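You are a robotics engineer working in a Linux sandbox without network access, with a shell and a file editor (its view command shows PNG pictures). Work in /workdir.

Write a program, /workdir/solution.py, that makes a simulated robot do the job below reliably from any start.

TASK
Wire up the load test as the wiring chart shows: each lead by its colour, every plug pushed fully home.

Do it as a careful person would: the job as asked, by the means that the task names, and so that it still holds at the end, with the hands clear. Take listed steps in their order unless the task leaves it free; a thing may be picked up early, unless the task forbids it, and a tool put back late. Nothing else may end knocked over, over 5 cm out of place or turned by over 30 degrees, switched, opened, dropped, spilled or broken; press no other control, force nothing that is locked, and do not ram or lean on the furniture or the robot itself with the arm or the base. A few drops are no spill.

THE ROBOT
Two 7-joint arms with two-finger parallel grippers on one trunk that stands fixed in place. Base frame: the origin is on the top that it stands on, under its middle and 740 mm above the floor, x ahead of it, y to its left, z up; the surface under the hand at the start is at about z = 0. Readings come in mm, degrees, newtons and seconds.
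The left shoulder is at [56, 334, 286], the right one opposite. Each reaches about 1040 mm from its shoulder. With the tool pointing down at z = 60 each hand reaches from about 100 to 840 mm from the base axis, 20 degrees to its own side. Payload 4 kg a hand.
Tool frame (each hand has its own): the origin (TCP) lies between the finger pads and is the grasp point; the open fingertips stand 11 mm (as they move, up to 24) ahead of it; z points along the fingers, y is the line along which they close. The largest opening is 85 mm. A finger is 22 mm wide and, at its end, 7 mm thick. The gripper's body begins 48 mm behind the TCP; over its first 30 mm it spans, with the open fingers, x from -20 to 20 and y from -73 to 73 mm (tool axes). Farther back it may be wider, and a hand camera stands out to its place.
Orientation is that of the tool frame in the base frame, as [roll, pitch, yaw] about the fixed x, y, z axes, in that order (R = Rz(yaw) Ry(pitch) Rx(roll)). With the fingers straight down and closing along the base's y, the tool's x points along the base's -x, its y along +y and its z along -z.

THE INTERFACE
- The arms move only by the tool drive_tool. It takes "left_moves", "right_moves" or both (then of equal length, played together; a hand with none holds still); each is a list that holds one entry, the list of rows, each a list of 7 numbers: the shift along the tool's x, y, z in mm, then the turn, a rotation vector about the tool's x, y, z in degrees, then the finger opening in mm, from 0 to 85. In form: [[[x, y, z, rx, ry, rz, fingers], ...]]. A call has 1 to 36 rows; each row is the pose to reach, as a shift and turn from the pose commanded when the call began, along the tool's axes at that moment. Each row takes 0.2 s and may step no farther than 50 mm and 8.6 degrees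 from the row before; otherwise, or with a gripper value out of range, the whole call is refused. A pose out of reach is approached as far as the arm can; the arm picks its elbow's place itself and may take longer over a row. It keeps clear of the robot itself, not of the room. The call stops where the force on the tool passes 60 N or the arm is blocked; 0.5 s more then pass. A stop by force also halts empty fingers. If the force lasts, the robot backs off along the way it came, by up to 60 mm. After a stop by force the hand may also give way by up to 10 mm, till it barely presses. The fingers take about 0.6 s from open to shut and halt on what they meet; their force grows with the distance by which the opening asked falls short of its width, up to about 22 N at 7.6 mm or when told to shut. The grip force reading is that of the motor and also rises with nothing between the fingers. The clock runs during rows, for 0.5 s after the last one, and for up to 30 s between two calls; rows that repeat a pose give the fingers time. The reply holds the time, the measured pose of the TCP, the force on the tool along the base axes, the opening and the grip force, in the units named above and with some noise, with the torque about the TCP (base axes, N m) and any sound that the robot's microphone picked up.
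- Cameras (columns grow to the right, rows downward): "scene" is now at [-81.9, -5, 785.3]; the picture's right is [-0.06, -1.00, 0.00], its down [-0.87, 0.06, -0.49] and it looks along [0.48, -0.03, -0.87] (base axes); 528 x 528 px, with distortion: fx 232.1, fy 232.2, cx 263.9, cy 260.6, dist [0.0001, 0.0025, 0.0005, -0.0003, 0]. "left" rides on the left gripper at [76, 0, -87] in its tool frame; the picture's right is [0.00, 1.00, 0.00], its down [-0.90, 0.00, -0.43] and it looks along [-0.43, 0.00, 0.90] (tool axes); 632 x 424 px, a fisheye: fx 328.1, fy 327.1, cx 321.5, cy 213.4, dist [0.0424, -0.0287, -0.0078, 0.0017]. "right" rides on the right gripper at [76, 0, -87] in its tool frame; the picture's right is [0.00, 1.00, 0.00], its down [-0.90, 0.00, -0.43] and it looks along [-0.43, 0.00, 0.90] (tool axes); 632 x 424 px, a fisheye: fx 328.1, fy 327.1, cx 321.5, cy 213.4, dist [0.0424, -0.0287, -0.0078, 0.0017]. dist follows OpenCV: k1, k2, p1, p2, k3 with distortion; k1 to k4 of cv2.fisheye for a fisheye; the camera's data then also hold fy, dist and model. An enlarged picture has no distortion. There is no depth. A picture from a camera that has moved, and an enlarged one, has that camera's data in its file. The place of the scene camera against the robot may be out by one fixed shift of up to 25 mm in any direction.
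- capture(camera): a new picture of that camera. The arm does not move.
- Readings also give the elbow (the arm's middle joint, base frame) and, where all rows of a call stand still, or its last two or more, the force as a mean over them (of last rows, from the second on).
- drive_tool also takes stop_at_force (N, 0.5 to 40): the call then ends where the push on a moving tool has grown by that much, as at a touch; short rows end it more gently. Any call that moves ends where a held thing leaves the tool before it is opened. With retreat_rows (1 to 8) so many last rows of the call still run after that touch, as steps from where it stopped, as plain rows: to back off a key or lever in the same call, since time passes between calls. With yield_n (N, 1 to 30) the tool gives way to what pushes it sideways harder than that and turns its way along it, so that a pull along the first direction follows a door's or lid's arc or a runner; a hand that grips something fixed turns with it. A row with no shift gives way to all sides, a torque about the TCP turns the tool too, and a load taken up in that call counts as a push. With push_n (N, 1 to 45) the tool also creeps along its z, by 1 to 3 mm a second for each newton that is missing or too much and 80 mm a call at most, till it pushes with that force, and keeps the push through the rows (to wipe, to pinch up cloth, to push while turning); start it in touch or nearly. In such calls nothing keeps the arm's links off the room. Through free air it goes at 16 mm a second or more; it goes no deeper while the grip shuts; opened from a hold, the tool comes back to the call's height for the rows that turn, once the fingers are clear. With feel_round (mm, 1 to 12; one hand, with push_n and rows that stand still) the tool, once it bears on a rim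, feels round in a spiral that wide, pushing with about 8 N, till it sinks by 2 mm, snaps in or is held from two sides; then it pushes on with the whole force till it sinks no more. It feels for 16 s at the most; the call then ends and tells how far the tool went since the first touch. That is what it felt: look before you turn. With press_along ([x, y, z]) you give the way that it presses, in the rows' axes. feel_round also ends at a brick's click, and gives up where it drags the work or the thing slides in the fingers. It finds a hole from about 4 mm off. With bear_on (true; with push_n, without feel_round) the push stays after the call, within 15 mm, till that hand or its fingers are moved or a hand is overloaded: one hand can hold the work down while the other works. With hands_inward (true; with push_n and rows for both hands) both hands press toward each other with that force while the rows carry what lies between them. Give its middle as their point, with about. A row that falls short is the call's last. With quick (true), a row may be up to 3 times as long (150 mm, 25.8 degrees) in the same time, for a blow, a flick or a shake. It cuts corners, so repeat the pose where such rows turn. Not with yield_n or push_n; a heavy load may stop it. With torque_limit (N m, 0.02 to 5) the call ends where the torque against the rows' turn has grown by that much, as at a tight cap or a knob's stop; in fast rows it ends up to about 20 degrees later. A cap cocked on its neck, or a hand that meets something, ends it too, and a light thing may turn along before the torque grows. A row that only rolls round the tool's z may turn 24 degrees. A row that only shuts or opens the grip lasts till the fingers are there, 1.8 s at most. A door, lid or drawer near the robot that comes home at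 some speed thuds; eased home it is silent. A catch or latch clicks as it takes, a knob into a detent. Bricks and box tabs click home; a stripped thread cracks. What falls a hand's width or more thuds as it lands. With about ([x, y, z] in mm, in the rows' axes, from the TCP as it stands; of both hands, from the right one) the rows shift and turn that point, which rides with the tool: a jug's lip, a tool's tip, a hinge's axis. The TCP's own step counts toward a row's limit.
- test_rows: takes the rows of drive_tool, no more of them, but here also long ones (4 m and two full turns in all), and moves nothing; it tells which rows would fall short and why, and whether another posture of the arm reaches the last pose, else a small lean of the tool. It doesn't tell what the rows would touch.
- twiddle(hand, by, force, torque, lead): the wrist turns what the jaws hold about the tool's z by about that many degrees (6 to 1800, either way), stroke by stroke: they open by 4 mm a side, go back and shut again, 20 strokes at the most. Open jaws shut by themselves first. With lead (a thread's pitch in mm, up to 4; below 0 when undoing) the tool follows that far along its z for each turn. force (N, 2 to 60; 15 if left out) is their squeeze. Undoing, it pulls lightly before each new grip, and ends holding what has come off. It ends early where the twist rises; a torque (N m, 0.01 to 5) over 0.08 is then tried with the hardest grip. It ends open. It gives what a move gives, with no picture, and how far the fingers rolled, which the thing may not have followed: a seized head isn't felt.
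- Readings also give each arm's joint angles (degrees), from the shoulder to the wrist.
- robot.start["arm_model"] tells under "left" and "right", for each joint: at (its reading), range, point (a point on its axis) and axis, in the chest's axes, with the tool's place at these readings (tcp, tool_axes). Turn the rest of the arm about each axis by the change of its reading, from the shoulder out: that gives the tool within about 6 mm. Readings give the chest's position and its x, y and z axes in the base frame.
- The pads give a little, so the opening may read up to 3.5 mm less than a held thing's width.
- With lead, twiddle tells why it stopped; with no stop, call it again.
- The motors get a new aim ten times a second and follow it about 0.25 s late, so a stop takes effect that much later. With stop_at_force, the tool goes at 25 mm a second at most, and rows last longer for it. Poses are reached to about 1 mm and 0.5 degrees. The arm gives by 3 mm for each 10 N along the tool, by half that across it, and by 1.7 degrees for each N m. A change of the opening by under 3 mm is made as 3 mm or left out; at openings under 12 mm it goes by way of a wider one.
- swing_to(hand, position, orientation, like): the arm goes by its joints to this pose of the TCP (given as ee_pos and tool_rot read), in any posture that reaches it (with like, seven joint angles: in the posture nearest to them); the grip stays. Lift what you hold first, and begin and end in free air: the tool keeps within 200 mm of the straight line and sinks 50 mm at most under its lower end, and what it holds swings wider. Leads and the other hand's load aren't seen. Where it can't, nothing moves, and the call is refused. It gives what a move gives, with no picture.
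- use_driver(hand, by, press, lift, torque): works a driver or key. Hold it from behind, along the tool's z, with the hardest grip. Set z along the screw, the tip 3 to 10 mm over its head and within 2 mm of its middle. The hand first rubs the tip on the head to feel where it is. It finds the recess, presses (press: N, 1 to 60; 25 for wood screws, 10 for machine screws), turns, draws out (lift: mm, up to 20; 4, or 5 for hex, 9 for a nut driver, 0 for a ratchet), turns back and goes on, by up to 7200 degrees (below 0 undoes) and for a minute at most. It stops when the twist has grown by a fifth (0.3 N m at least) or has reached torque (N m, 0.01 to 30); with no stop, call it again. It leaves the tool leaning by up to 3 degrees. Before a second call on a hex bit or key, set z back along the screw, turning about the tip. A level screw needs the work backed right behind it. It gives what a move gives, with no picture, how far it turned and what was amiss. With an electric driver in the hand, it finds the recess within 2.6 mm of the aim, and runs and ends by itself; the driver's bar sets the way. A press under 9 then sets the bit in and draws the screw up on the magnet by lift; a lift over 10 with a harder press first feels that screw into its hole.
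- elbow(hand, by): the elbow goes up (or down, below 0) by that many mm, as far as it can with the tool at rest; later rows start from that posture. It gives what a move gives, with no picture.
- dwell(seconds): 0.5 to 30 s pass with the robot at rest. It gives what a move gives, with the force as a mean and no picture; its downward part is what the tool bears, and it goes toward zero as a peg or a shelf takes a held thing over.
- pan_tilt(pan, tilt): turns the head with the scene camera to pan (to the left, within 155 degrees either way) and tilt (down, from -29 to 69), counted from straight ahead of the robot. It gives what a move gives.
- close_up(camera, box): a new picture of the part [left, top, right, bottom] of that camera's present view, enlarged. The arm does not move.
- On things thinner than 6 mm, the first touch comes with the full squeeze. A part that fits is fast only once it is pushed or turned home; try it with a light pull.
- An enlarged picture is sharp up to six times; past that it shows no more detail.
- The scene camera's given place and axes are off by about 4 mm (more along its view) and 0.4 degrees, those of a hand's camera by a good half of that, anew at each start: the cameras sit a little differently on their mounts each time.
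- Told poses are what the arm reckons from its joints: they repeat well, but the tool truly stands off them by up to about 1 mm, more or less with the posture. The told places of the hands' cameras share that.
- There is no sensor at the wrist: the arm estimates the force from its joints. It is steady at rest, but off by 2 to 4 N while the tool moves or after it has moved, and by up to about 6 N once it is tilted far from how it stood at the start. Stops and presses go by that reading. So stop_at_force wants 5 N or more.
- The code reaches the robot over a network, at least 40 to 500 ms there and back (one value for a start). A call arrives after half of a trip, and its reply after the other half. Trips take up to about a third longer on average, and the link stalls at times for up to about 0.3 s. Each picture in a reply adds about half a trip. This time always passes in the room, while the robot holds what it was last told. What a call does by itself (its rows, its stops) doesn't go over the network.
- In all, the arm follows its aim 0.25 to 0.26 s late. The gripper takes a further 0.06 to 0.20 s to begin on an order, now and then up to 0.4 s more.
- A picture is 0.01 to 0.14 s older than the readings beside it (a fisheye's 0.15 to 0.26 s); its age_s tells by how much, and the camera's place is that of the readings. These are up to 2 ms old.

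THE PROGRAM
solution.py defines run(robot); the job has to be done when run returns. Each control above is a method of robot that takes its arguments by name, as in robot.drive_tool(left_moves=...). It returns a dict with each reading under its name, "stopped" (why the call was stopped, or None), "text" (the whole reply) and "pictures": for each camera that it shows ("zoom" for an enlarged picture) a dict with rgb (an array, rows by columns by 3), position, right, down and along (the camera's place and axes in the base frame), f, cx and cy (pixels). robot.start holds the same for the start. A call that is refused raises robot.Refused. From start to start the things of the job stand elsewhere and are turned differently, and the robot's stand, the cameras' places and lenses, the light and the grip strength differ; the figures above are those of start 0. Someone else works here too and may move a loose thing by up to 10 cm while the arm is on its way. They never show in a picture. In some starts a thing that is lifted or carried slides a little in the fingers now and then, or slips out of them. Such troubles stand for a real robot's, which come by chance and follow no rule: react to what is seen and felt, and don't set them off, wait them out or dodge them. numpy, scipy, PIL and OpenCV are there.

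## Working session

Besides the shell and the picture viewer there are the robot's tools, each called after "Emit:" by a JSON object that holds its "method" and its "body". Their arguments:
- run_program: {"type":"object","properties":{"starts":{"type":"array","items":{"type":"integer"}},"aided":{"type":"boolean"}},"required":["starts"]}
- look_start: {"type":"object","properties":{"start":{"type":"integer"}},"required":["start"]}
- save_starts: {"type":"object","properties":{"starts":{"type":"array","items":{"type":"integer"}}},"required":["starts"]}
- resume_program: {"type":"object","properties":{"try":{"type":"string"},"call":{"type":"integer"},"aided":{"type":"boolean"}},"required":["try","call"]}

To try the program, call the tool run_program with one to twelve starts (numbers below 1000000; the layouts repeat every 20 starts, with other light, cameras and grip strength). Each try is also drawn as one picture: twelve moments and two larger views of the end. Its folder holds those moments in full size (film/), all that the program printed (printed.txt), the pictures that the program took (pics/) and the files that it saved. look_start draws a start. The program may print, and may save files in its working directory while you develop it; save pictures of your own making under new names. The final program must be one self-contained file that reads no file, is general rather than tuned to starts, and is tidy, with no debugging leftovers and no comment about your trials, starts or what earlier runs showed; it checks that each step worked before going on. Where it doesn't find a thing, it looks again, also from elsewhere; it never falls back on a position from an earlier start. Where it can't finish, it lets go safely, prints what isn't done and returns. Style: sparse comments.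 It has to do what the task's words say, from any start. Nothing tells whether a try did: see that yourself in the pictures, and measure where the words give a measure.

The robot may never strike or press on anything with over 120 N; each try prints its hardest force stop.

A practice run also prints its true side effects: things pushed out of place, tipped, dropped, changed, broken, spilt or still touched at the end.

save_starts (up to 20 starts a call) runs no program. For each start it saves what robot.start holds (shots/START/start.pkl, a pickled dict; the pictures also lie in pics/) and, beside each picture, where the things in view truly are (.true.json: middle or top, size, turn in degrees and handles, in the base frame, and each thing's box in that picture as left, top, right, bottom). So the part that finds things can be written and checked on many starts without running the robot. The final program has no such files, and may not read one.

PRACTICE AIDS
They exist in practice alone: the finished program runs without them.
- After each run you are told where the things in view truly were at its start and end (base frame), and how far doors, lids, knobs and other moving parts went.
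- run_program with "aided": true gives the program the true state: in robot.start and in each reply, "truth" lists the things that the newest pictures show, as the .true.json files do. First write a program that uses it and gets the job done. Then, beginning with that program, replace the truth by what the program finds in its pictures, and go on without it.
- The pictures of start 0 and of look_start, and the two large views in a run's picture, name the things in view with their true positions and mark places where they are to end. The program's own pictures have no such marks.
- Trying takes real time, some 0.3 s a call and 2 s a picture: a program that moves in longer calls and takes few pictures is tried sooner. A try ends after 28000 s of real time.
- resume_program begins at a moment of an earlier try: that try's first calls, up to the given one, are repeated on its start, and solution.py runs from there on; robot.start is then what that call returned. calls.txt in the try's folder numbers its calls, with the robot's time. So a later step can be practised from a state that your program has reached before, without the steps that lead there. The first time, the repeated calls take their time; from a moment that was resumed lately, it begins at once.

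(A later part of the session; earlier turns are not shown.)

```bash
cd /workdir; wc -l dev/sol.py; sed -n 1,450p dev/sol.py
```

```text
1314 dev/sol.py
"""Wires the load test as its chart shows: each lead by its colour, every plug pushed home."""
from collections import Counter, namedtuple
from contextlib import suppress
from functools import partial
from itertools import product

import cv2
import numpy as np
from scipy.optimize import minimize
from scipy.spatial.transform import Rotation

X, Y, Z = np.eye(3)

# Sizes in mm. A plug's own axes: x toward the pin, origin in the middle of its body.
BODY, SIDE, TIP, RELIEF = 14.0, 6.0, 30.0, 22.5
SOCKET_Z, LEAD = 36.0, 440.0
Unit = namedtuple("Unit", "name sockets width height")
UNITS = (Unit("supply", (0, 1), 135, 116), Unit("board", (2, 3, 4, 5), 190, 90),
         Unit("ammeter", (6, 7), 130, 101), Unit("load", (8, 9), 150, 111))
TINTS = {"red": (1, .34, .31), "yellow": (1, .82, .22), "green": (.45, 1, .59), "blue": (.39, .55, 1)}
COLOURS = (*TINTS, "black")


def unit(v):
    return v / np.linalg.norm(v, axis=-1, keepdims=True)


def wrap(angle):
    return (angle + 180) % 360 - 180


def ramp(v, low, high):
    return np.clip((v - low) / (high - low), 0, 1)


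def flat(heading):
    a = np.radians(heading)
    return np.stack([np.cos(a), np.sin(a), 0 * a], -1)


def attitude(heading, pitch=0, roll=0):
    """Axes of something that points along heading, is rolled about that line and pitched up."""
    angles = np.stack(np.broadcast_arrays(-np.asarray(pitch), roll, heading), -1)
    return Rotation.from_euler("yxz", angles, degrees=True).as_matrix()


def disc(radius):
    return cv2.getStructuringElement(cv2.MORPH_ELLIPSE, (2 * radius + 1,) * 2)


# ---------------------------------------------------------------- pictures

class View:
    def __init__(self, picture, shift=0):
        self.picture = picture
        self.rgb = picture["rgb"].astype(np.float32)
        self.position = np.array(picture["position"], float) + shift
        self.axes = np.array([picture[k] for k in ("right", "down", "along")], float)

    def project(self, points):
        p = self.picture
        local = (np.asarray(points) - self.position) @ self.axes.T
        plane = local[..., :2] / np.maximum(local[..., 2:], 1)
        if p.get("model") == "fisheye":
            radius = np.linalg.norm(plane, axis=-1, keepdims=True) + 1e-9
            angle = np.arctan(radius)
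            plane = plane / radius * angle * np.polyval([*p["dist"][::-1], 1], angle ** 2)
        return plane * p["f"] + (p["cx"], p["cy"])

    def sample(self, grid):
        """The colours at a grid of places, below zero where they are out of view."""
        pixels = self.project(grid).astype(np.float32)
        rgb = cv2.remap(self.rgb, pixels, None, cv2.INTER_LINEAR, borderMode=cv2.BORDER_REPLICATE)
        rgb[((pixels < 0) | (pixels > np.array(self.rgb.shape[1::-1]) - 1)).any(-1)] = -1
        return rgb

    def slide(self, point, axis, level):
        """Where the line of sight through point meets the plane axis = level."""
        ray = point - self.position
        return self.position + ray * (level - self.position @ axis) / (ray @ axis)


def grid(origin, rows, row_steps, columns, column_steps):
    return origin + np.multiply.outer(row_steps, rows)[:, None] + np.multiply.outer(column_steps, columns)


def read(image, places):
    """Values of an image at (row, column) places."""
    cells = np.clip(np.rint(places).astype(int), 0, np.array(image.shape) - 1)
    return image[cells[..., 0], cells[..., 1]]


def peaks(score, floor, apart):
    top = cv2.dilate(score, np.ones((2 * apart + 1,) * 2, np.uint8))
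    found = []
    for cell in sorted(np.argwhere((score >= top) & (score > floor)), key=lambda c: -score[tuple(c)]):
        if all(np.abs(cell - other).max() > apart for other in found):
            found.append(cell)
    return found


def chroma(rgb):
    log = np.log(np.maximum(rgb, 0) + .03)
    return log - log.mean(-1, keepdims=True)


def white_of(rgb):
    """The colour of the plain grey that fills most of the picture."""
    seen = rgb[rgb[..., 0] >= 0]
    plain = seen[(np.ptp(seen, axis=1) < .35 * seen.max(1)) & (seen.max(1) > np.percentile(seen.max(1), 40))]
    return np.median(plain if len(plain) else seen, axis=0)


def depth_of(rgb, colour):
    tint = chroma(np.array(TINTS[colour]))
    return chroma(rgb) @ tint / (tint @ tint)


def likeness(rgb, colour, around=1.0, floor=.2):
    """0 to 1 for each pixel. rgb is divided by white; black is judged against the brightness around."""
    c = chroma(rgb)
    if colour == "black":
        dark = ramp(rgb.max(-1) / around, .62, .36) * ramp(np.linalg.norm(c, axis=-1), .4, .25)
        return np.float32(dark * (rgb[..., 0] >= 0))
    hue = unit(c + 1e-6) @ unit(chroma(np.array(TINTS[colour])))
    return np.float32(ramp(depth_of(rgb, colour), floor, .6 + floor * .7) * ramp(hue, .86, .93))


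def surroundings(rgb, width):
    light = cv2.blur(np.float32(rgb.max(-1)), (3, 3))
    return np.maximum(cv2.morphologyEx(light, cv2.MORPH_CLOSE, np.ones((width, width), np.uint8)), .05)


# ---------------------------------------------------------------- chart and sockets

def read_chart(view, middle):
    """The colour of the line under each of the ten terminals, from left to right."""
    votes = Counter()
    for slope in (0, -.03, .03, -.06, .06):
        rgb = view.sample(grid(middle + 150 * X, Z, np.arange(60, 300., 1.5), -Y + slope * Z, np.arange(-330, 330., .7)))
        rgb /= white_of(rgb)
        around = surroundings(rgb, 25)
        maps = np.array([likeness(rgb, colour, around) for colour in COLOURS])
        kinds = np.where(maps.max(0) > .4, maps.argmax(0), -1)
        for row in kinds:
            edges = np.flatnonzero(np.diff(np.r_[0, row >= 0, 0]))
            lines = [np.bincount(row[a:b]).argmax() for a, b in zip(edges[::2], edges[1::2]) if 3 <= b - a <= 14]
            for first in range(len(lines) - 9):
                ten = lines[first:first + 10]
                if all(ten.count(k) == 2 for k in range(len(COLOURS))):
                    votes[tuple(COLOURS[k] for k in ten)] += 1
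    (best, count), (_, other) = (votes.most_common(2) + [(None, 0)] * 2)[:2]
    return best if count >= 6 and count > 3 * other else None


def ring_match(image, step, bands):
    """Weighted means over the circular bands (inner, outer, weight) about each pixel."""
    reach = int(max(band[1] for band in bands) / step) + 1
    radius = np.hypot(*np.mgrid[-reach:reach + 1, -reach:reach + 1]) * step
    kernel = 0
    for inner, outer, weight in bands:
        band = ramp(radius, inner - step / 2, inner + step / 2) * ramp(radius, outer + step / 2, outer - step / 2)
        kernel = kernel + weight * band / band.sum()
    return cv2.filter2D(np.float32(image), -1, np.float32(kernel), borderType=cv2.BORDER_REPLICATE)


def ring_scores(view, places, step):
    """How well a red and a black socket ring fit at each place of an upright grid."""
    rgb = view.sample(places)
    unseen = ring_match(rgb[..., 0] < 0, step, [(-1, 10, 1)]) > .02
    c = chroma(rgb / 100)
    red = ramp(c[..., 0] - c[..., 1:].max(-1), .15, .6)
    pale = np.log(np.maximum(rgb.max(-1), 0) + 5) + np.linalg.norm(c, axis=-1)
    scores = (ring_match(red, step, [(4.2, 8, 1), (9.3, 12, -1), (-1, 2.5, -.3)]),
              ring_match(pale, step, [(4.2, 8, -1.3), (9.3, 11.5, 1), (2.3, 3.5, .3)]))
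    return [np.where(unseen, 0, score) for score in scores]


def find_pairs(views, faces):
    """Socket pairs (red, then black on its right) on upright faces near the given x, best first."""
    step, found = .5, []
    for view, face in product(views, faces):
        foot = face * X + SOCKET_Z * Z
        span = np.arange(-600, 600, step)
        span = span[view.sample(grid(foot, Z, [0], Y, span))[0, :, 0] >= 0]
        if len(span) < 200:
            continue
        places = grid(foot, Z, np.arange(-50, 50, step), Y, span)
        red, black = ring_scores(view, places, step)
        for row, column in peaks(red, .3, 20):
            if abs(places[row, column, 2] - SOCKET_Z) > 32:
                continue
            top, left = row - 10, max(column - 112, 0)
            window = black[top:row + 11, left:max(column - 70, 1)]
            cell = np.add(np.unravel_index(window.argmax(), window.shape), (top, left))
            pair = np.array([view.slide(places[tuple(c)], Z, SOCKET_Z) for c in ((row, column), cell)])
            found.append((red[row, column] + min(window.max(), .5), pair))
    pairs = []
    for score, pair in sorted(found, key=lambda f: -f[0]):
        if score > .7 and all(np.linalg.norm(pair[:, None] - other, axis=-1).min() > 25 for other in pairs):
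            pairs.append(pair)
    return pairs


# ---------------------------------------------------------------- plugs

Plug = namedtuple("Plug", "colour at heading score")


class Table:
    """The table from above, a pixel to the millimetre, as one likeness map for each colour."""

    def __init__(self, views, low, high):
        self.low = np.array(low, float)
        self.places = grid(np.r_[low, SIDE], X, np.arange(high[0] - low[0]), Y, np.arange(high[1] - low[1]))
        rgb = np.full(self.places.shape, -1, np.float32)
        for view in views:
            rgb = np.where(rgb < 0, view.sample(self.places), rgb)
        self.views, self.white = views, white_of(rgb)
        self.rgb = rgb / self.white
        around = surroundings(self.rgb, 31)
        self.maps = {colour: likeness(self.rgb, colour, around) for colour in COLOURS}

    def blank(self, mask):
        for image in self.maps.values():
            image[mask] = 0

    def under(self, image, points):
        return read(image, points[..., :2] - self.low)

    def bulky(self):
        """Where there is something thicker than a cord."""
        return np.any([cv2.morphologyEx(np.uint8(m > .4), cv2.MORPH_OPEN, disc(4)) for m in self.maps.values()], 0)

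    def on_cord(self, plug):
        """Whether a long thin line leaves the plug's back."""
        thin = np.any([m > .3 for m in self.maps.values()], 0) & ~cv2.dilate(np.uint8(self.bulky()), disc(1)).astype(bool)
        _, labels, stats, _ = cv2.connectedComponentsWithStats(cv2.dilate(np.uint8(thin), disc(2)))
        behind = self.under(labels, plug.at + np.array(list(product(range(-36, -23, 3), (-3, 0, 3), (0,))))
                            @ attitude(plug.heading).T)
        return any(label and np.hypot(*stats[label, 2:4]) > 130 for label in behind)

    def plugs(self, colour):
        """Places that look like a plug with a cord, best first."""
        image = cv2.GaussianBlur(self.maps[colour], (0, 0), .7)
        headings, ahead, aside = np.array(list(product(range(0, 360, 6), range(-12, 13, 2), (-2, 0, 2)))).T
        along, across = flat(headings)[:, :2], flat(headings + 90)[:, :2]
        found = []
        for cell in peaks(cv2.GaussianBlur(image, (0, 0), 4), .5, 8):
            middles = cell + ahead[:, None] * along + aside[:, None] * across

            def mean(xs, ys):
                x, y = np.array(list(product(xs, ys))).T[:, :, None, None]
                return read(image, middles + x * along + y * across).mean(0)

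            body = range(-12, 13, 3)
            tail = np.max([mean((-30, -33, -36), (y,)) for y in range(-6, 7, 2)], axis=0)
            score = (mean(body, (-4, -2, 2, 4)) + .3 * mean((-17, -20, -23), (0,)) + .3 * tail
                     - np.maximum(mean(body, (-9,)), mean(body, (9,))) - .5 * mean((-23, -27, -31), (-7, 7))
                     - .5 * mean((19, 23), (-4, 4)) - .5 * mean((22, 28, 34), (0,))) / 1.6
            best = score.argmax()
            found.append(Plug(colour, np.r_[middles[best] + self.low, SIDE], float(headings[best]), score[best]))
        plugs = []
        for plug in sorted(found, key=lambda p: -p.score):
            if plug.score > .45 and all(np.linalg.norm(plug.at - other.at) > 13 for other in plugs):
                plugs.append(plug)
        return plugs


def plug_parts():
    corners = np.array(list(product((-1, 1), repeat=3)))
    body = np.vstack([corners * (np.array([BODY, SIDE, SIDE]) - 1 + axis) for axis in (X, Y, Z, np.full(3, .58))])
    rim = flat(np.arange(0, 360, 20.))[:, [2, 0, 1]]
    return body, np.vstack([rim * 4.8 - BODY * X, rim * 3 - RELIEF * X])


PLUG_PARTS = plug_parts()


def silhouette(view, parts):
    mask = np.zeros(view.rgb.shape[:2], np.uint8)
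    for part in parts:
        cv2.fillConvexPoly(mask, cv2.convexHull(np.int32(16 * view.project(part))), 255, cv2.LINE_8, 4)
    return mask


def outline(view, at, axes):
    return silhouette(view, [at + part @ axes.T for part in PLUG_PARTS])


def fit_outline(view, evidence, place, steps, start=0, spread=np.inf):
    """The changes, fed to place(), at which the plug's outline covers most evidence; and how well it does."""
    area = np.count_nonzero(outline(view, *place(np.zeros(len(steps)))))

    def cover(change):
        mask = outline(view, *place(change))
        return cv2.mean(evidence, mask)[0] * cv2.countNonZero(mask) / max(area, 1)

    change = np.zeros(len(steps)) + start
    for size in (1, -.5):
        simplex = np.vstack([change, change + size * np.diag(steps)])
        change = minimize(lambda c: .002 * np.sum((c / spread) ** 2) - cover(c), change, method="Nelder-Mead",
                          options=dict(initial_simplex=simplex, xatol=.03, fatol=1e-4)).x
    return change, cover(change)


# ---------------------------------------------------------------- arms
# A pose is (x, y, z, heading, tilt, roll). At zero angles the fingers point down, the camera is on the near side.

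DOWN = np.diag([-1., 1, -1])
FINGERTIP = 24.0
SHOULDER, UPPER_ARM, FOREARM, HAND = np.array([60., 330, 285]), 420.8, 314.4, 309.6
ELBOW_OUT = 460  # a wall may stand beside the bench
# Both arms' columns, the parked arm's upper arm and the head's mast, as seen by the left arm.
TRUNK = (((60, 330, 0), (60, 330, 285), 50), ((60, -330, 0), (60, -330, 285), 50),
         ((60, -330, 285), (-26, -357, 696), 50), ((0, 0, 0), (-80, 0, 785), 40))


def pose_at(point, heading, tilt, roll=0):
    return np.r_[point, heading, tilt, roll]


def moved(pose, shift):
    return pose + np.r_[shift, 0, 0, 0]


def raised(pose, by):
    """The pose drawn back along the fingers."""
    return moved(pose, by * attitude(*pose[3:])[:, 2])


def above(pose, height):
    return np.r_[pose[:2], max(pose[2], height), pose[3:]]


def between(poses, shift, turn):
    """Poses in even steps along a chain of poses, without the first."""
    legs = []
    for a, b in zip(poses, poses[1:]):
        count = int(max(np.linalg.norm(b[:3] - a[:3]) / shift, np.linalg.norm(b[3:] - a[3:]) / turn)) + 1
        legs.append(np.linspace(a, b, count + 1)[1:])
    return np.vstack(legs)


def posture(side, poses, swing):
    """Joint angles and elbow places (mirrored to the left arm), with the elbow swung out by so many degrees."""
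    def angle(a, b, axis):
        return np.degrees(np.arctan2((np.cross(a, b) * axis).sum(-1), (a * b).sum(-1)))

    poses = np.atleast_2d(poses) * (1, side, 1, side, 1, side)
    axes = attitude(*poses[:, 3:].T)
    fingers, jaws = -axes[:, :, 2], axes[:, :, 1]
    span = poses[:, :3] - HAND * fingers - SHOULDER
    length, line = np.linalg.norm(span, axis=1, keepdims=True), unit(span)
    up = unit(Z - line * line[:, 2:])
    ahead = (UPPER_ARM ** 2 - FOREARM ** 2 + length ** 2) / (2 * length)
    out = np.cos(np.radians(swing)) * up + np.sin(np.radians(swing)) * np.cross(up, line)
    elbow = ahead * line + np.sqrt(np.maximum(UPPER_ARM ** 2 - ahead ** 2, 1)) * out
    upper, fore = unit(elbow), unit(span - elbow)
    second, fourth, sixth = unit(np.cross(Z, upper)), unit(np.cross(upper, fore)), unit(np.cross(fore, fingers))
    joints = np.stack([-np.degrees(np.arctan2(upper[:, 1], upper[:, 0])), angle(Z, upper, second),
                       angle(second, fourth, upper), angle(upper, fore, fourth), angle(fourth, sixth, fore),
                       angle(fore, fingers, sixth), wrap(angle(sixth, jaws, fingers) + 180)], -1)
    return joints, elbow + SHOULDER


def distance_to(points, a, b):
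    a, b = np.array(a, float), np.array(b, float)
    along = np.clip((points - a) @ (b - a) / ((b - a) @ (b - a)), 0, 1)
    return np.linalg.norm(points - a - along[..., None] * (b - a), axis=-1)


def ease(side, poses):
    """What there is to spare, in degrees or mm, before a joint's limit or the robot's own body."""
    poses, spare = np.atleast_2d(poses), []
    for swing in (0, 15):
        joints, elbow = posture(side, poses, swing)
        spare += [142 - joints[:, 3], joints[:, 3] - 32, 114 - joints[:, 5], joints[:, 5] - 12,
                  166 - abs(joints[:, 6]), ELBOW_OUT - elbow[:, 1]]
    for offset, radius in (((-76, 0, 87), 42), ((0, 0, 80), 70), ((0, 0, 200), 65), ((0, 0, HAND), 72)):
        points = (poses[:, :3] + attitude(*poses[:, 3:].T) @ offset) * (1, side, 1)
        spare += [distance_to(points, a, b) - radius - girth for a, b, girth in TRUNK]
    return np.min(spare)


def finger_offset(view, pose, gap):
    """How far a hand's camera sits from its told place, from the edges of the open fingers against a pale ground."""
    axes, scan, normals, offsets = attitude(*pose[3:]), np.arange(-9, 9, .1), [], []
    for side in (-1, 1):
        for edge, along, inward, half in (((11, side * gap / 2, 10), Z, side * Y, 1),
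                                          ((-11, side * (gap / 2 + 3.5), -7.3), Y, Z, 8)):
            edge, along, inward = pose[:3] + axes @ edge, axes @ along, axes @ inward
            light = view.sample(grid(edge, along, np.linspace(-half, half, 17), inward, scan)).mean(-1)
            light = np.percentile(light, 15, axis=0)
            pale, dark = light[:10].mean(), light.min()
            if pale < 1.5 * dark + 5:
                return np.full(3, np.nan)
            seen = edge + inward * scan[np.argmax(light < .7 * pale + .3 * dark)]
            normals.append(unit(np.cross(seen - view.position, along)))
            offsets.append(normals[-1] @ (edge - view.position))
    return np.linalg.lstsq(np.array(normals), offsets, rcond=None)[0] @ axes


class Arm:
    def __init__(self, cell, name):
        self.cell, self.name = cell, name
        self.side = 1 if name == "left" else -1
        self.heading, self.opening, self.parked = 0., 30., False
        self.picture = cell.state["pictures"][name]
        here, view = self.pose(), View(self.picture)
        self.lens_at = (view.position - here[:3]) @ attitude(*here[3:])
        self.lens_axes = view.axes @ attitude(*here[3:])
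        self.lens_offset = np.zeros(3)

    def reading(self, name):
        return np.array(self.cell.state[f"{self.name}_{name}"], float)

    def pose(self):
        axes = Rotation.from_euler("xyz", self.reading("tool_rot"), degrees=True).as_matrix() @ DOWN
        pitch, roll, heading = Rotation.from_matrix(axes).as_euler("yxz", degrees=True)
        return pose_at(self.reading("ee_pos"), self.heading + wrap(heading - self.heading), -pitch, roll)

    def holding(self):
        return 9.5 < self.reading("finger_gap") < 13.5

    def drive(self, rows, **options):
        self.parked = False
        rows = [[float(v) for v in row] for row in rows]
        return self.cell.call("drive_tool", **{f"{self.name}_moves": [rows]}, **options)

    def glide(self, *targets, step=35, **options):
        """Straight lines through the targets. True if the hand got there."""
        path = between([self.pose(), *targets], step, 6.5)
        path = np.vstack([path, path[-1:]])
        for part in np.array_split(path, len(path) // 30 + 1):
            here = self.pose()
            axes = attitude(*here[3:]) @ DOWN
            turns = Rotation.from_matrix(axes.T @ attitude(*part[:, 3:].T) @ DOWN).as_rotvec(degrees=True)
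            reply = self.drive(np.c_[(part[:, :3] - here[:3]) @ axes, turns, np.full(len(part), self.opening)], **options)
            nearest = min(part[::-1], key=lambda pose: np.linalg.norm(pose[:3] - self.reading("ee_pos")))
            self.heading = nearest[3]
            if reply["stopped"] or np.linalg.norm(part[-1, :3] - self.reading("ee_pos")) > 10:
                return False
        return True

    def press(self, shift, force):
        """Moves by shift or till that force is met. The arm is springy, so what strain is left is taken back."""
        aim = moved(self.pose(), shift)
        self.glide(aim, step=max(2, np.linalg.norm(shift) / 26), stop_at_force=force)
        if not self.cell.state["stopped"] and np.linalg.norm((aim - self.pose())[:3]) > 2:
```

```bash
cd /workdir; sed -n 450,900p dev/sol.py
```

```text
        if not self.cell.state["stopped"] and np.linalg.norm((aim - self.pose())[:3]) > 2:
            self.glide(2 * self.pose() - aim, step=10)

    def bear(self, way, force, turns=((0, 0, 0),) * 5, about=None, **options):
        """Keeps pushing along way while the hand makes these turns about a point."""
        here = self.pose()
        axes = attitude(*here[3:]) @ DOWN
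        if about is not None:
            options["about"] = ((about - here[:3]) @ axes).tolist()
        rows = [(0, 0, 0, *(turn @ axes), self.opening) for turn in turns]
        self.drive(rows, push_n=force, press_along=(way @ axes).tolist(), **options)

    def fingers(self, *openings):
        self.opening = openings[-1]
        self.drive([[0] * 6 + [opening] for opening in openings for _ in range(2)])

    def swing(self, pose):
        joints = posture(self.side, pose, 5)[0][0]
        if abs(joints[0]) > 100:
            joints[:3] = wrap(joints[0] + 180), -joints[1], wrap(joints[2] + 180)
        angles = Rotation.from_matrix(attitude(*pose[3:]) @ DOWN).as_euler("xyz", degrees=True)
        try:
            self.cell.call("swing_to", hand=self.name, position=pose[:3].tolist(), orientation=angles.tolist(),
                           like=joints.tolist())
        except self.cell.robot.Refused as why:
            note("swing refused", why)  #dbg
            return False
        self.heading, self.parked = pose[3], False
        return np.linalg.norm(self.pose()[:3] - pose[:3]) < 10

    def reach(self, pose):
        """Swings to a pose in free air, if need be by way of the middle of the bench."""
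        return self.swing(pose) or self.swing(np.r_[300, pose[1] / 3, 330, pose[3:]]) and self.glide(pose)

    def let_go(self):
        self.fingers(24)
        self.park()

    def park(self):
        if self.parked:
            return
        here = self.pose()
        if here[2] < 190:
            self.glide(raised(here, 50), above(raised(here, 50), 200))
        rest = pose_at((420, 395 * self.side, 492), 25 * self.side, 30)
        if not self.swing(rest):
            self.glide(above(self.pose(), 400))
            self.swing(rest)
        self.parked = True

    def look(self, points):
        here = self.pose()
        axes = attitude(*here[3:])
        right, down, along = self.lens_axes @ axes.T
        lens = dict(self.picture, position=here[:3] + axes @ self.lens_at, right=right, down=down, along=along)
        return self.cell.close_up(self.name, View(lens, axes @ self.lens_offset), points, axes @ self.lens_offset)

    def calibrate(self):
        """Measures how the camera sits on its mount, by the hand's own fingers."""
        self.fingers(85, 85)
        for turn in ((0, 0, 0), (20, -25, 0), (-30, -15, 0)):
            if any(turn):
                self.glide(self.pose() + np.r_[0, 0, 0, turn])
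            here = self.pose()
            axes, gap = attitude(*here[3:]), self.reading("finger_gap")
            view = self.look(here[:3] + box(np.zeros(3), 14, 52, 16) @ axes.T)
            offset = finger_offset(view, here, gap)
            view.position += axes @ np.nan_to_num(offset)
            rest = finger_offset(view, here, gap)
            note("lens", self.name, offset, rest)  #dbg
            if np.linalg.norm(offset) < 10 and np.linalg.norm(rest) < .7:
                self.lens_offset = offset + rest
                break
        self.fingers(30)


def box(middle, *half):
    return middle + np.array(list(product((-1, 1), repeat=3))) * half


# ---------------------------------------------------------------- choosing a grip

class Grip(namedtuple("Grip", "skew tilt back clear")):
    """How the hand stands to a plug: turned, tilted, set back, and how high its tips stay."""

    @property
    def opening(self):
        return 23 + .35 * abs(self.skew)

    @property
    def cost(self):
        return 1.5 * (self.skew / 35) ** 2 + (self.tilt - 11) / 25 + .8 * (self.clear > 3) + .5 * (self.back > 5)

    def pose(self, plug):
        heading = plug.heading + self.skew
        axes = attitude(heading, self.tilt)
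        tip = plug.at - self.back * flat(heading) + axes[:, 2] * (self.clear + 11 * axes[2, 0] - SIDE) / axes[2, 2]
        return pose_at(tip + FINGERTIP * axes[:, 2], heading, self.tilt)

    def points(self):
        """Points on the hand's outside, and on the area that its tips sweep, in the axes of a plug at the origin."""
        half, levels = self.opening / 2, np.arange(0, 131, 10.)
        steps = (0, 12, 50, 72, 100, 130)
        deep = np.interp(levels, steps, (11, 11, 16, 20, 20, 40))
        wide = np.interp(levels, steps, (half + 7, half + 15, half + 38, 60 + half / 4, 64 + half / 4, 45))
        shell = [(i * d, j * w, z) for z, d, w in zip(levels, deep, wide) for i in (-1, 0, 1) for j in (-1, 1)]
        shell += product((-98, -76, -54), (-24, 0, 24), (95,))
        across = np.linspace(7.5, half + 8, 6)
        tips = list(product(np.linspace(-11, 11, 9), np.r_[across, -across], (0,)))
        way = np.vstack([np.array(shell) + lift * Z for lift in (0, 30, 70)])
        pose = self.pose(Plug(None, SIDE * Z, 0, 0))
        return [pose[:3] + (points - FINGERTIP * Z) @ attitude(*pose[3:]).T for points in (way, np.array(tips))]


GRIPS = [Grip(*g) for g in product(range(-40, 41, 10), (11, 17, 24), (2.5, 6), (.5, 4.2))]
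SHELLS, TIPS = (np.array(points) for points in zip(*(grip.points() for grip in GRIPS)))
PINCH = Grip(0, 0, 0, 0)  # for a cord


class Ground:
    """How high things stand on the table: those not to be touched, and the leads."""

    def __init__(self, table, cell):
        self.table, self.fixed = table, {cell.chart[socket] for socket in cell.done}
        x, y = table.places[..., 0], table.places[..., 1]
        hard = np.where((np.hypot(x, y) < 55) | (x < 75) & (abs(y) < 30), 125., 0)
        hard[(np.hypot(x, y) < 28) | (np.hypot(x - SHOULDER[0], abs(y) - SHOULDER[1]) < 50)] = 300
        for each in UNITS:
            hard = np.where(cell.footprint(each, table.places), np.maximum(hard, each.height), hard)
        soft = np.zeros(x.shape, np.float32)
        for colour, image in table.maps.items():
            points = table.places[image > .5]
            height = np.full(len(points), 3.8)
            for socket in cell.plugged(colour):
                away = np.linalg.norm(points - cell.sockets[socket], axis=1)
                height = np.maximum(height, 42 * ramp(away, 150, 50))
            points += (cell.eye.position - points) * ((height - SIDE) / cell.eye.position[2])[:, None]
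            cells = np.clip(np.rint(points[:, :2] - table.low).astype(int), 0, np.array(x.shape) - 1)
            np.maximum.at(soft, tuple(cells.T), height)
        for socket in cell.done:
            hard[np.linalg.norm(table.places - cell.sockets[socket] * (1, 1, 0) + 18 * X, axis=-1) < 19] += 44
        self.soft, self.bulky = soft, table.bulky()
        self.hard = [cv2.dilate(np.float32(hard), disc(margin)) for margin in (3, 9)]
        self.room = cv2.distanceTransform(np.uint8((soft == 0) & (hard == 0)), cv2.DIST_L2, 3)

    def hindrance(self, plug, shells, tips):
        """For each way of setting the hand about this plug, how much else it would meet."""
        under = self.table.under
        local = (self.table.places - plug.at) @ attitude(plug.heading)
        own = (abs(local[..., 0] + 3) < 26) & (abs(local[..., 1]) < 8.5)
        soft = np.where(own, 0, np.maximum(self.soft, 13 * self.bulky))
        shells, tips = (plug.at * (1, 1, 0) + points @ attitude(plug.heading).T for points in (shells, tips))
        hit, near = ((under(hard, shells) > shells[..., 2]).any(-1) for hard in self.hard)
        pressed = np.clip(under(soft, tips) - tips[..., 2], 0, 6).sum(-1)
        brushed = (under(soft, shells) > shells[..., 2] + 2).sum(-1)
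        covered = self.crossed(plug, COLOURS, -BODY)
        return np.where(hit, np.inf, near + 6 * covered + np.minimum(pressed / 6, 8) + .3 * brushed)

    def grips(self, plug):
        """The grips that keep clear of the units, as (cost, grip)."""
        return [(grip.cost + cost, grip) for grip, cost in zip(GRIPS, self.hindrance(plug, SHELLS, TIPS)) if cost < 99]

    def crossed(self, plug, colours, back):
        """Whether another cord runs over the plug, from its front to so far back."""
        strip = grid(plug.at, flat(plug.heading), np.arange(back, BODY), flat(plug.heading + 90), np.arange(-3, 4))
        others = [self.table.maps[colour] for colour in colours if colour != plug.colour]
        return sum((self.table.under(image, strip) > .5).sum() for image in others) > 11

    def way_out(self, side, plug, grip):
        """How far the held plug can be slid ahead over the table."""
        shell = plug.at * (1, 1, 0) + np.vstack([grip.points()[0], box((15, 0, 8), 15, 6, 0)]) @ attitude(plug.heading).T
        for run in range(10, SLIDE + 1, 10):
            shift = run * flat(plug.heading) + SKIM * Z
            if ((self.table.under(self.hard[0], shell + shift) > shell[:, 2] + SKIM).any()
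                    or ease(side, moved(grip.pose(plug), shift)) < 0):
                return run - 10
        return SLIDE

    def cord(self, colour):
        """Places where this lead's cord lies flat and straight, and its heading at each."""
        image = self.table.maps[colour]
        _, labels, stats, _ = cv2.connectedComponentsWithStats(cv2.dilate(np.uint8(image > .4), disc(5)))
        long = np.hypot(stats[:, 2], stats[:, 3])[labels] > 130
        near_bulk = cv2.dilate(np.uint8(self.bulky), disc(12)) > 0
        points = self.table.places[(image > .6) & long & (self.soft < 5) & ~near_bulk][::7]
        headings = np.arange(0, 180, 10.)
        lines = points[:, None, None] + np.multiply.outer(np.arange(-16, 17, 2), flat(headings))
        along = self.table.under(image, lines).mean(1)
        straight = along.max(1) > .7
        return points[straight], headings[along.argmax(1)][straight]


# ---------------------------------------------------------------- the job

Hold = namedtuple("Hold", "at tilt")  # a held plug's middle in the hand's axes, and the tilt that makes it level
Plan = namedtuple("Plan", "cost arm plug grip socket roll slide landing")
Step = namedtuple("Step", "cost do")
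STAND_OFF, HANG, SLIDE, SKIM = 55, 520, 90, 5
RIM = 12.5  # a plug that stops this far short of home stands on the socket's rim
PATIENCE = 30


def hold_of(pose, plug):
    return Hold((plug.at - pose[:3]) @ attitude(*pose[3:]), pose[4])


def carrying(hold, middle, heading, roll=0):
    """The hand's pose that puts the held plug's middle there, level."""
    return pose_at(middle - attitude(heading, hold.tilt, roll) @ hold.at, heading, hold.tilt, roll)


def held(pose, hold):
    return pose[:3] + attitude(*pose[3:]) @ hold.at


def leaning(hold, tilt):
    """The hold with another tilt and the pin's tip in the same place."""
    return Hold(hold.at + TIP * (attitude(0, -hold.tilt) - attitude(0, -tilt))[:, 0], tilt)


def lying_hold(view, pose, hold, colour):
    """Where a gripped plug lies, by its front edge; None if there is none, or another cord is caught with it."""
    level = attitude(0, -hold.tilt)
    along, across, up = (attitude(*pose[3:]) @ level).T
    front = held(pose, hold) + (BODY - .4) * along + (SIDE - .4) * up
    ahead, white = np.arange(-20, 20, .25), white_of(view.rgb[:len(view.rgb) // 3])
    rgb = np.maximum(view.sample(grid(front, along, ahead, across, np.r_[-4.5:-2.4:.5, 2.5:4.6:.5])), 0) / white
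    own, log = likeness(rgb, colour, 1.3, .1).mean(1), np.log(rgb + .04)

    def edge(k):
        contrast = np.linalg.norm(log[k + 1:k + 6].mean(0) - log[k - 5:k].mean(0), axis=-1).mean()
        return min(contrast, 1) * own[k - 24:k].mean() * (1 - .7 * own[k:k + 8].mean()) + .05 * contrast

    best = max(range(24, len(ahead) - 8), key=edge)
    top = view.sample(grid(front + ahead[best] * along, along, np.arange(-28, -2, .5), across, np.arange(-6, 6, .5)))
    foreign = np.max([likeness(top / white, other) for other in TINTS if other != colour], 0).mean()
    note("lying", ahead[best], foreign, edge(best))  #dbg
    return hold._replace(at=hold.at + ahead[best] * level[:, 0]) if edge(best) > .25 and foreign < .08 else None


def carried_hold(view, pose, hold, colour):
    """Where a carried plug sits and how it is pitched, by its outline against the table; or None."""
    axes, level = attitude(*pose[3:]), attitude(0, -hold.tilt)
    rgb = view.rgb / white_of(view.rgb[:len(view.rgb) // 3])
    pads = silhouette(view, [pose[:3] + box((0, y, 0), 11, 10, FINGERTIP) @ axes.T for y in (-15.7, 15.7)]) > 0
    like = likeness(rgb, "black") * ~pads
    if colour == "black":
        evidence = np.float32(np.where(pads, 0, 3 * like - 2))
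    else:
        like = np.maximum(like, likeness(rgb, colour))
        evidence = np.float32(np.where(pads, 1.5 * like - .5, 3 * like - 2))

    def changed(change):
        return Hold(hold.at + level @ (change[0], 0, change[1]), hold.tilt + change[2])

    def place(change):
        return held(pose, changed(change)), axes @ attitude(0, -changed(change).tilt)

    starts = [np.array([.63 * k, .78 * k, pitch]) for k in range(-8, 9) for pitch in range(-24, 25, 6)]
    start = max(starts, key=lambda change: evidence[outline(view, *place(change)) > 0].sum())
    change, cover = fit_outline(view, evidence, place, (1.5, 1.5, 3), start, (.8, .8, 6))
    note("hold", change, cover)  #dbg
    return changed(change) if cover > .3 else None


class Cell:
    def __init__(self, robot):
        self.robot, self.state = robot, robot.start
        self.arms = [Arm(self, "left"), Arm(self, "right")]
        self.shift = np.zeros(3)
        self.eye = self.sockets = self.surveyed = self.row = self.tops = self.chart = None
        self.done = set()
        self.setbacks, self.tries = [], Counter()
        self.snapped = False

    def call(self, name, **arguments):
        self.state = {**self.state, **getattr(self.robot, name)(**arguments)}
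        self.snapped |= "snap" in self.state["text"]
        return self.state

    def close_up(self, camera, view, points, shift):
        pixels = view.project(points)
        size = np.array(view.rgb.shape[1::-1])
        half = min(np.ptp(pixels, axis=0).max(), size.min() - 2) / 2
        middle = np.clip((pixels.min(0) + pixels.max(0)) / 2, half, size - half)
        reply = self.call("close_up", camera=camera, box=[int(v) for v in np.r_[middle - half, middle + half]])
        return View(reply["pictures"]["zoom"], shift)

    def overview(self):
        for arm in self.arms:
            arm.park()
        return [self.close_up("scene", self.eye, box((215, y, 20), 215, 240, 20), self.shift) for y in (210, -230)]

    def plugged(self, colour):
        return [socket for socket in self.done if self.chart[socket] == colour]

    def wanting(self, colour):
        return [socket for socket, each in enumerate(self.chart) if each == colour and socket not in self.done]

    def unfinished(self):
        return [colour for colour in COLOURS if self.wanting(colour)]

    def facing(self, socket):
        """The heading on which a plug goes into this socket."""
        across = self.sockets[socket & ~1] - self.sockets[socket | 1]
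        return -np.degrees(np.arctan2(across[0], across[1]))

    def footprint(self, each, points, margin=0):
        local = (points - self.sockets[list(each.sockets)].mean(0)) @ attitude(self.facing(each.sockets[0]))
        return (local[..., 0] > -margin) & (abs(local[..., 1]) < each.width / 2 + margin)

    # ---- getting to know the bench

    def find_sockets(self):
        for tilt, back in ((62, 45), (54, 70), (68, 25)):
            self.call("pan_tilt", pan=0, tilt=tilt)
            self.eye = View(self.call("capture", camera="scene")["pictures"]["scene"], self.shift)
            pairs = find_pairs(self.overview(), np.arange(240, 460, 25.))[:5]
            note("pairs", np.array(pairs)[:, :, :2].reshape(-1, 4))  #dbg
            if len(pairs) == 5:
                self.sockets = np.vstack(sorted(pairs, key=lambda pair: -pair[0, 1]))
                if self.survey(back):
                    return True
        return False

    def survey(self, back):
        """Measures the sockets with the hands' cameras, and from that where the scene camera really is."""
        seen = {}
        for arm, group in zip(self.arms, (self.sockets[:6], self.sockets[4:])):
            middle = group.mean(0)
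            arm.reach(pose_at((middle[0] - back, middle[1], 230), 0, 10))
            view = arm.look(box(middle, 10, np.ptp(group[:, 1]) / 2 + 45, 20))
            arm.park()
            for pair in find_pairs([view], middle[0] + np.arange(-72, 61, 12.)):
                gaps = np.linalg.norm(self.sockets[::2] - pair[0], axis=1)
                if gaps.min() < 50:
                    seen.setdefault(gaps.argmin(), pair)
        if len(seen) < 5:
            return False
        rays = unit(self.sockets - self.eye.position)
        across = np.eye(3) - rays[:, :, None] * rays[:, None]
        self.sockets = np.vstack([seen[k] for k in range(5)])
        eye = np.linalg.lstsq(np.vstack(across), (across @ self.sockets[..., None]).ravel(), rcond=None)[0]
        self.shift = self.shift + eye - self.eye.position
        self.eye.position = eye
        self.surveyed, self.row = self.sockets.copy(), np.percentile(self.sockets[:, 0], 80)
        note("sockets", self.shift, len(seen), self.sockets[:, :2].ravel())  #dbg
        return True

    def find_chart(self):
        middle = self.sockets.mean(0) * (1, 1, 0)
        for half in (250, 330, 200):
            view = self.close_up("scene", self.eye, box(middle + (170, 0, 190), 50, half, 110), self.shift)
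            self.chart = read_chart(view, middle)
            if self.chart:
                return True
        return False

    def top_views(self):
        """For each unit a point on its top, and a function that gives the view from above about that point."""
        def top(origin, width, turn=0., margin=0):
            rows, columns = (np.arange(-half - margin, half + margin) for half in (48, width // 2 - 3))
            return cv2.blur(view.sample(grid(origin, flat(turn), rows, flat(turn + 90), columns)), (3, 3))

        view = self.close_up("scene", self.eye, box(self.surveyed.mean(0) + (45, 0, 60), 60, 380, 0), self.shift)
        origins = [self.surveyed[list(each.sockets)].mean(0) + (45, 0, each.height - SOCKET_Z) for each in UNITS]
        return [(origin, partial(top, origin, each.width)) for origin, each in zip(origins, UNITS)]

    def follow_units(self):
        """Finds each unit again by the look of its top, and moves its sockets along."""
        views, margin = self.top_views(), 100
        self.tops = self.tops or [top() for _, top in views]
        for each, known, (origin, top) in zip(UNITS, self.tops, views):
            matches = []
            for turn in sorted(np.arange(-25., 26), key=abs):
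                scores = cv2.matchTemplate(top(turn, margin), known, cv2.TM_CCOEFF_NORMED)
                _, score, _, (column, row) = cv2.minMaxLoc(scores)
                matches.append((score, turn, row - margin, column - margin))
                if score > .99 or abs(turn) > 2 + abs(max(matches)[1]) and max(matches)[0] > .9:
                    break
            score, turn, *shift = max(matches)
            if turn or any(shift) or score < .9: note("unit", each.name, score, turn, shift)  #dbg
            if score > .6:
                local = self.surveyed[list(each.sockets)] - origin + (*shift, 0)
                self.sockets[list(each.sockets)] = origin + local @ attitude(turn).T

    def stands_in(self, views, white, socket):
        """Whether a plug of the right colour is seen in this socket."""
        along, across, _ = attitude(self.facing(socket)).T
        parts = (grid(self.sockets[socket] + SIDE * Z, along, np.arange(-25, -7), across, np.arange(-4, 5)),
                 grid(self.sockets[socket] + 2 * Z, along, np.arange(-36, -28), across, np.arange(-2, 3)))
        like = min(likeness(np.max([view.sample(part) for view in views], 0) / white, self.chart[socket]).mean()
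                   for part in parts)
        if (like > .4) != (socket in self.done) or .25 < like < .6: note("check", socket, like)  #dbg
        return like > .4

    def inspect(self, socket):
        """The same, seen from close by and from the side."""
        middle = self.sockets[socket]
        arm = self.arms[int(middle[1] < 0)]
        arm.swing(pose_at(middle + (25, -100 * arm.side, 175), 0, 0))
        view = arm.look(box(middle - 35 * X, 45, 45, 0))
        arm.park()
        note("inspect", socket)  #dbg
        return self.stands_in([view], white_of(view.rgb[:len(view.rgb) // 2]), socket)

    def table_in(self, views, low, high):
        table = Table(views, low, high)
        table.blank(np.any([self.footprint(each, table.places, 3) for each in UNITS], 0))
        return table

    def loose_plugs(self, table):
        plugs = []
        for colour in self.unfinished():
            ends = [table.views[0].slide(self.sockets[socket] - BODY * X, Z, SIDE) for socket in self.plugged(colour)]
            loose = [plug for plug in table.plugs(colour)[:6]
                     if all(np.linalg.norm(plug.at - end) > 22 for end in ends) and table.on_cord(plug)]
            plugs += loose[:2 - len(ends)]
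        note("plugs", [(p.colour[:3], p.at[:2], p.heading, p.score) for p in plugs])  #dbg
        snapshot(table, plugs)  #dbg
        return plugs

    def search(self, known):
        """Plugs that the hands' cameras see from above and the head's camera doesn't."""
        note("search")  #dbg
        plugs = list(known)
        for arm in self.arms:
            for middle in ((215, 100 * arm.side), (215, 330 * arm.side)):
                if arm.swing(pose_at((250, middle[1], 290), 0, 0)):
                    view = arm.look(box(np.r_[middle, 0], 165, 165, 0))
                    for plug in self.loose_plugs(self.table_in([view], np.subtract(middle, 175), np.add(middle, 175))):
                        if all(np.linalg.norm(plug.at - other.at) > 20 for other in plugs):
                            plugs.append(plug)
            arm.park()
        return plugs

    # ---- planning

    def entry(self, hold, socket, roll, out, lift=0):
        """The pose that has the held plug lined up, its middle so far out from the socket."""
        heading = self.facing(socket)
        return carrying(hold, self.sockets[socket] - out * flat(heading) + lift * Z, heading, roll)

    def showing(self, hold, socket, roll):
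        """The pose before the socket in which the hand's camera has only the table behind the held plug."""
        return self.entry(hold._replace(tilt=5), socket, roll, STAND_OFF + 10, -4)

    def roll_for(self, arm, hold, socket):
        """How far the hand has to lean sideways to serve this socket; None if it can't."""
        for roll in (0, 10, -10, 20, -20, 28, -28):
            poses = [self.entry(hold, socket, roll, out) for out in (BODY - 10, STAND_OFF)]
```

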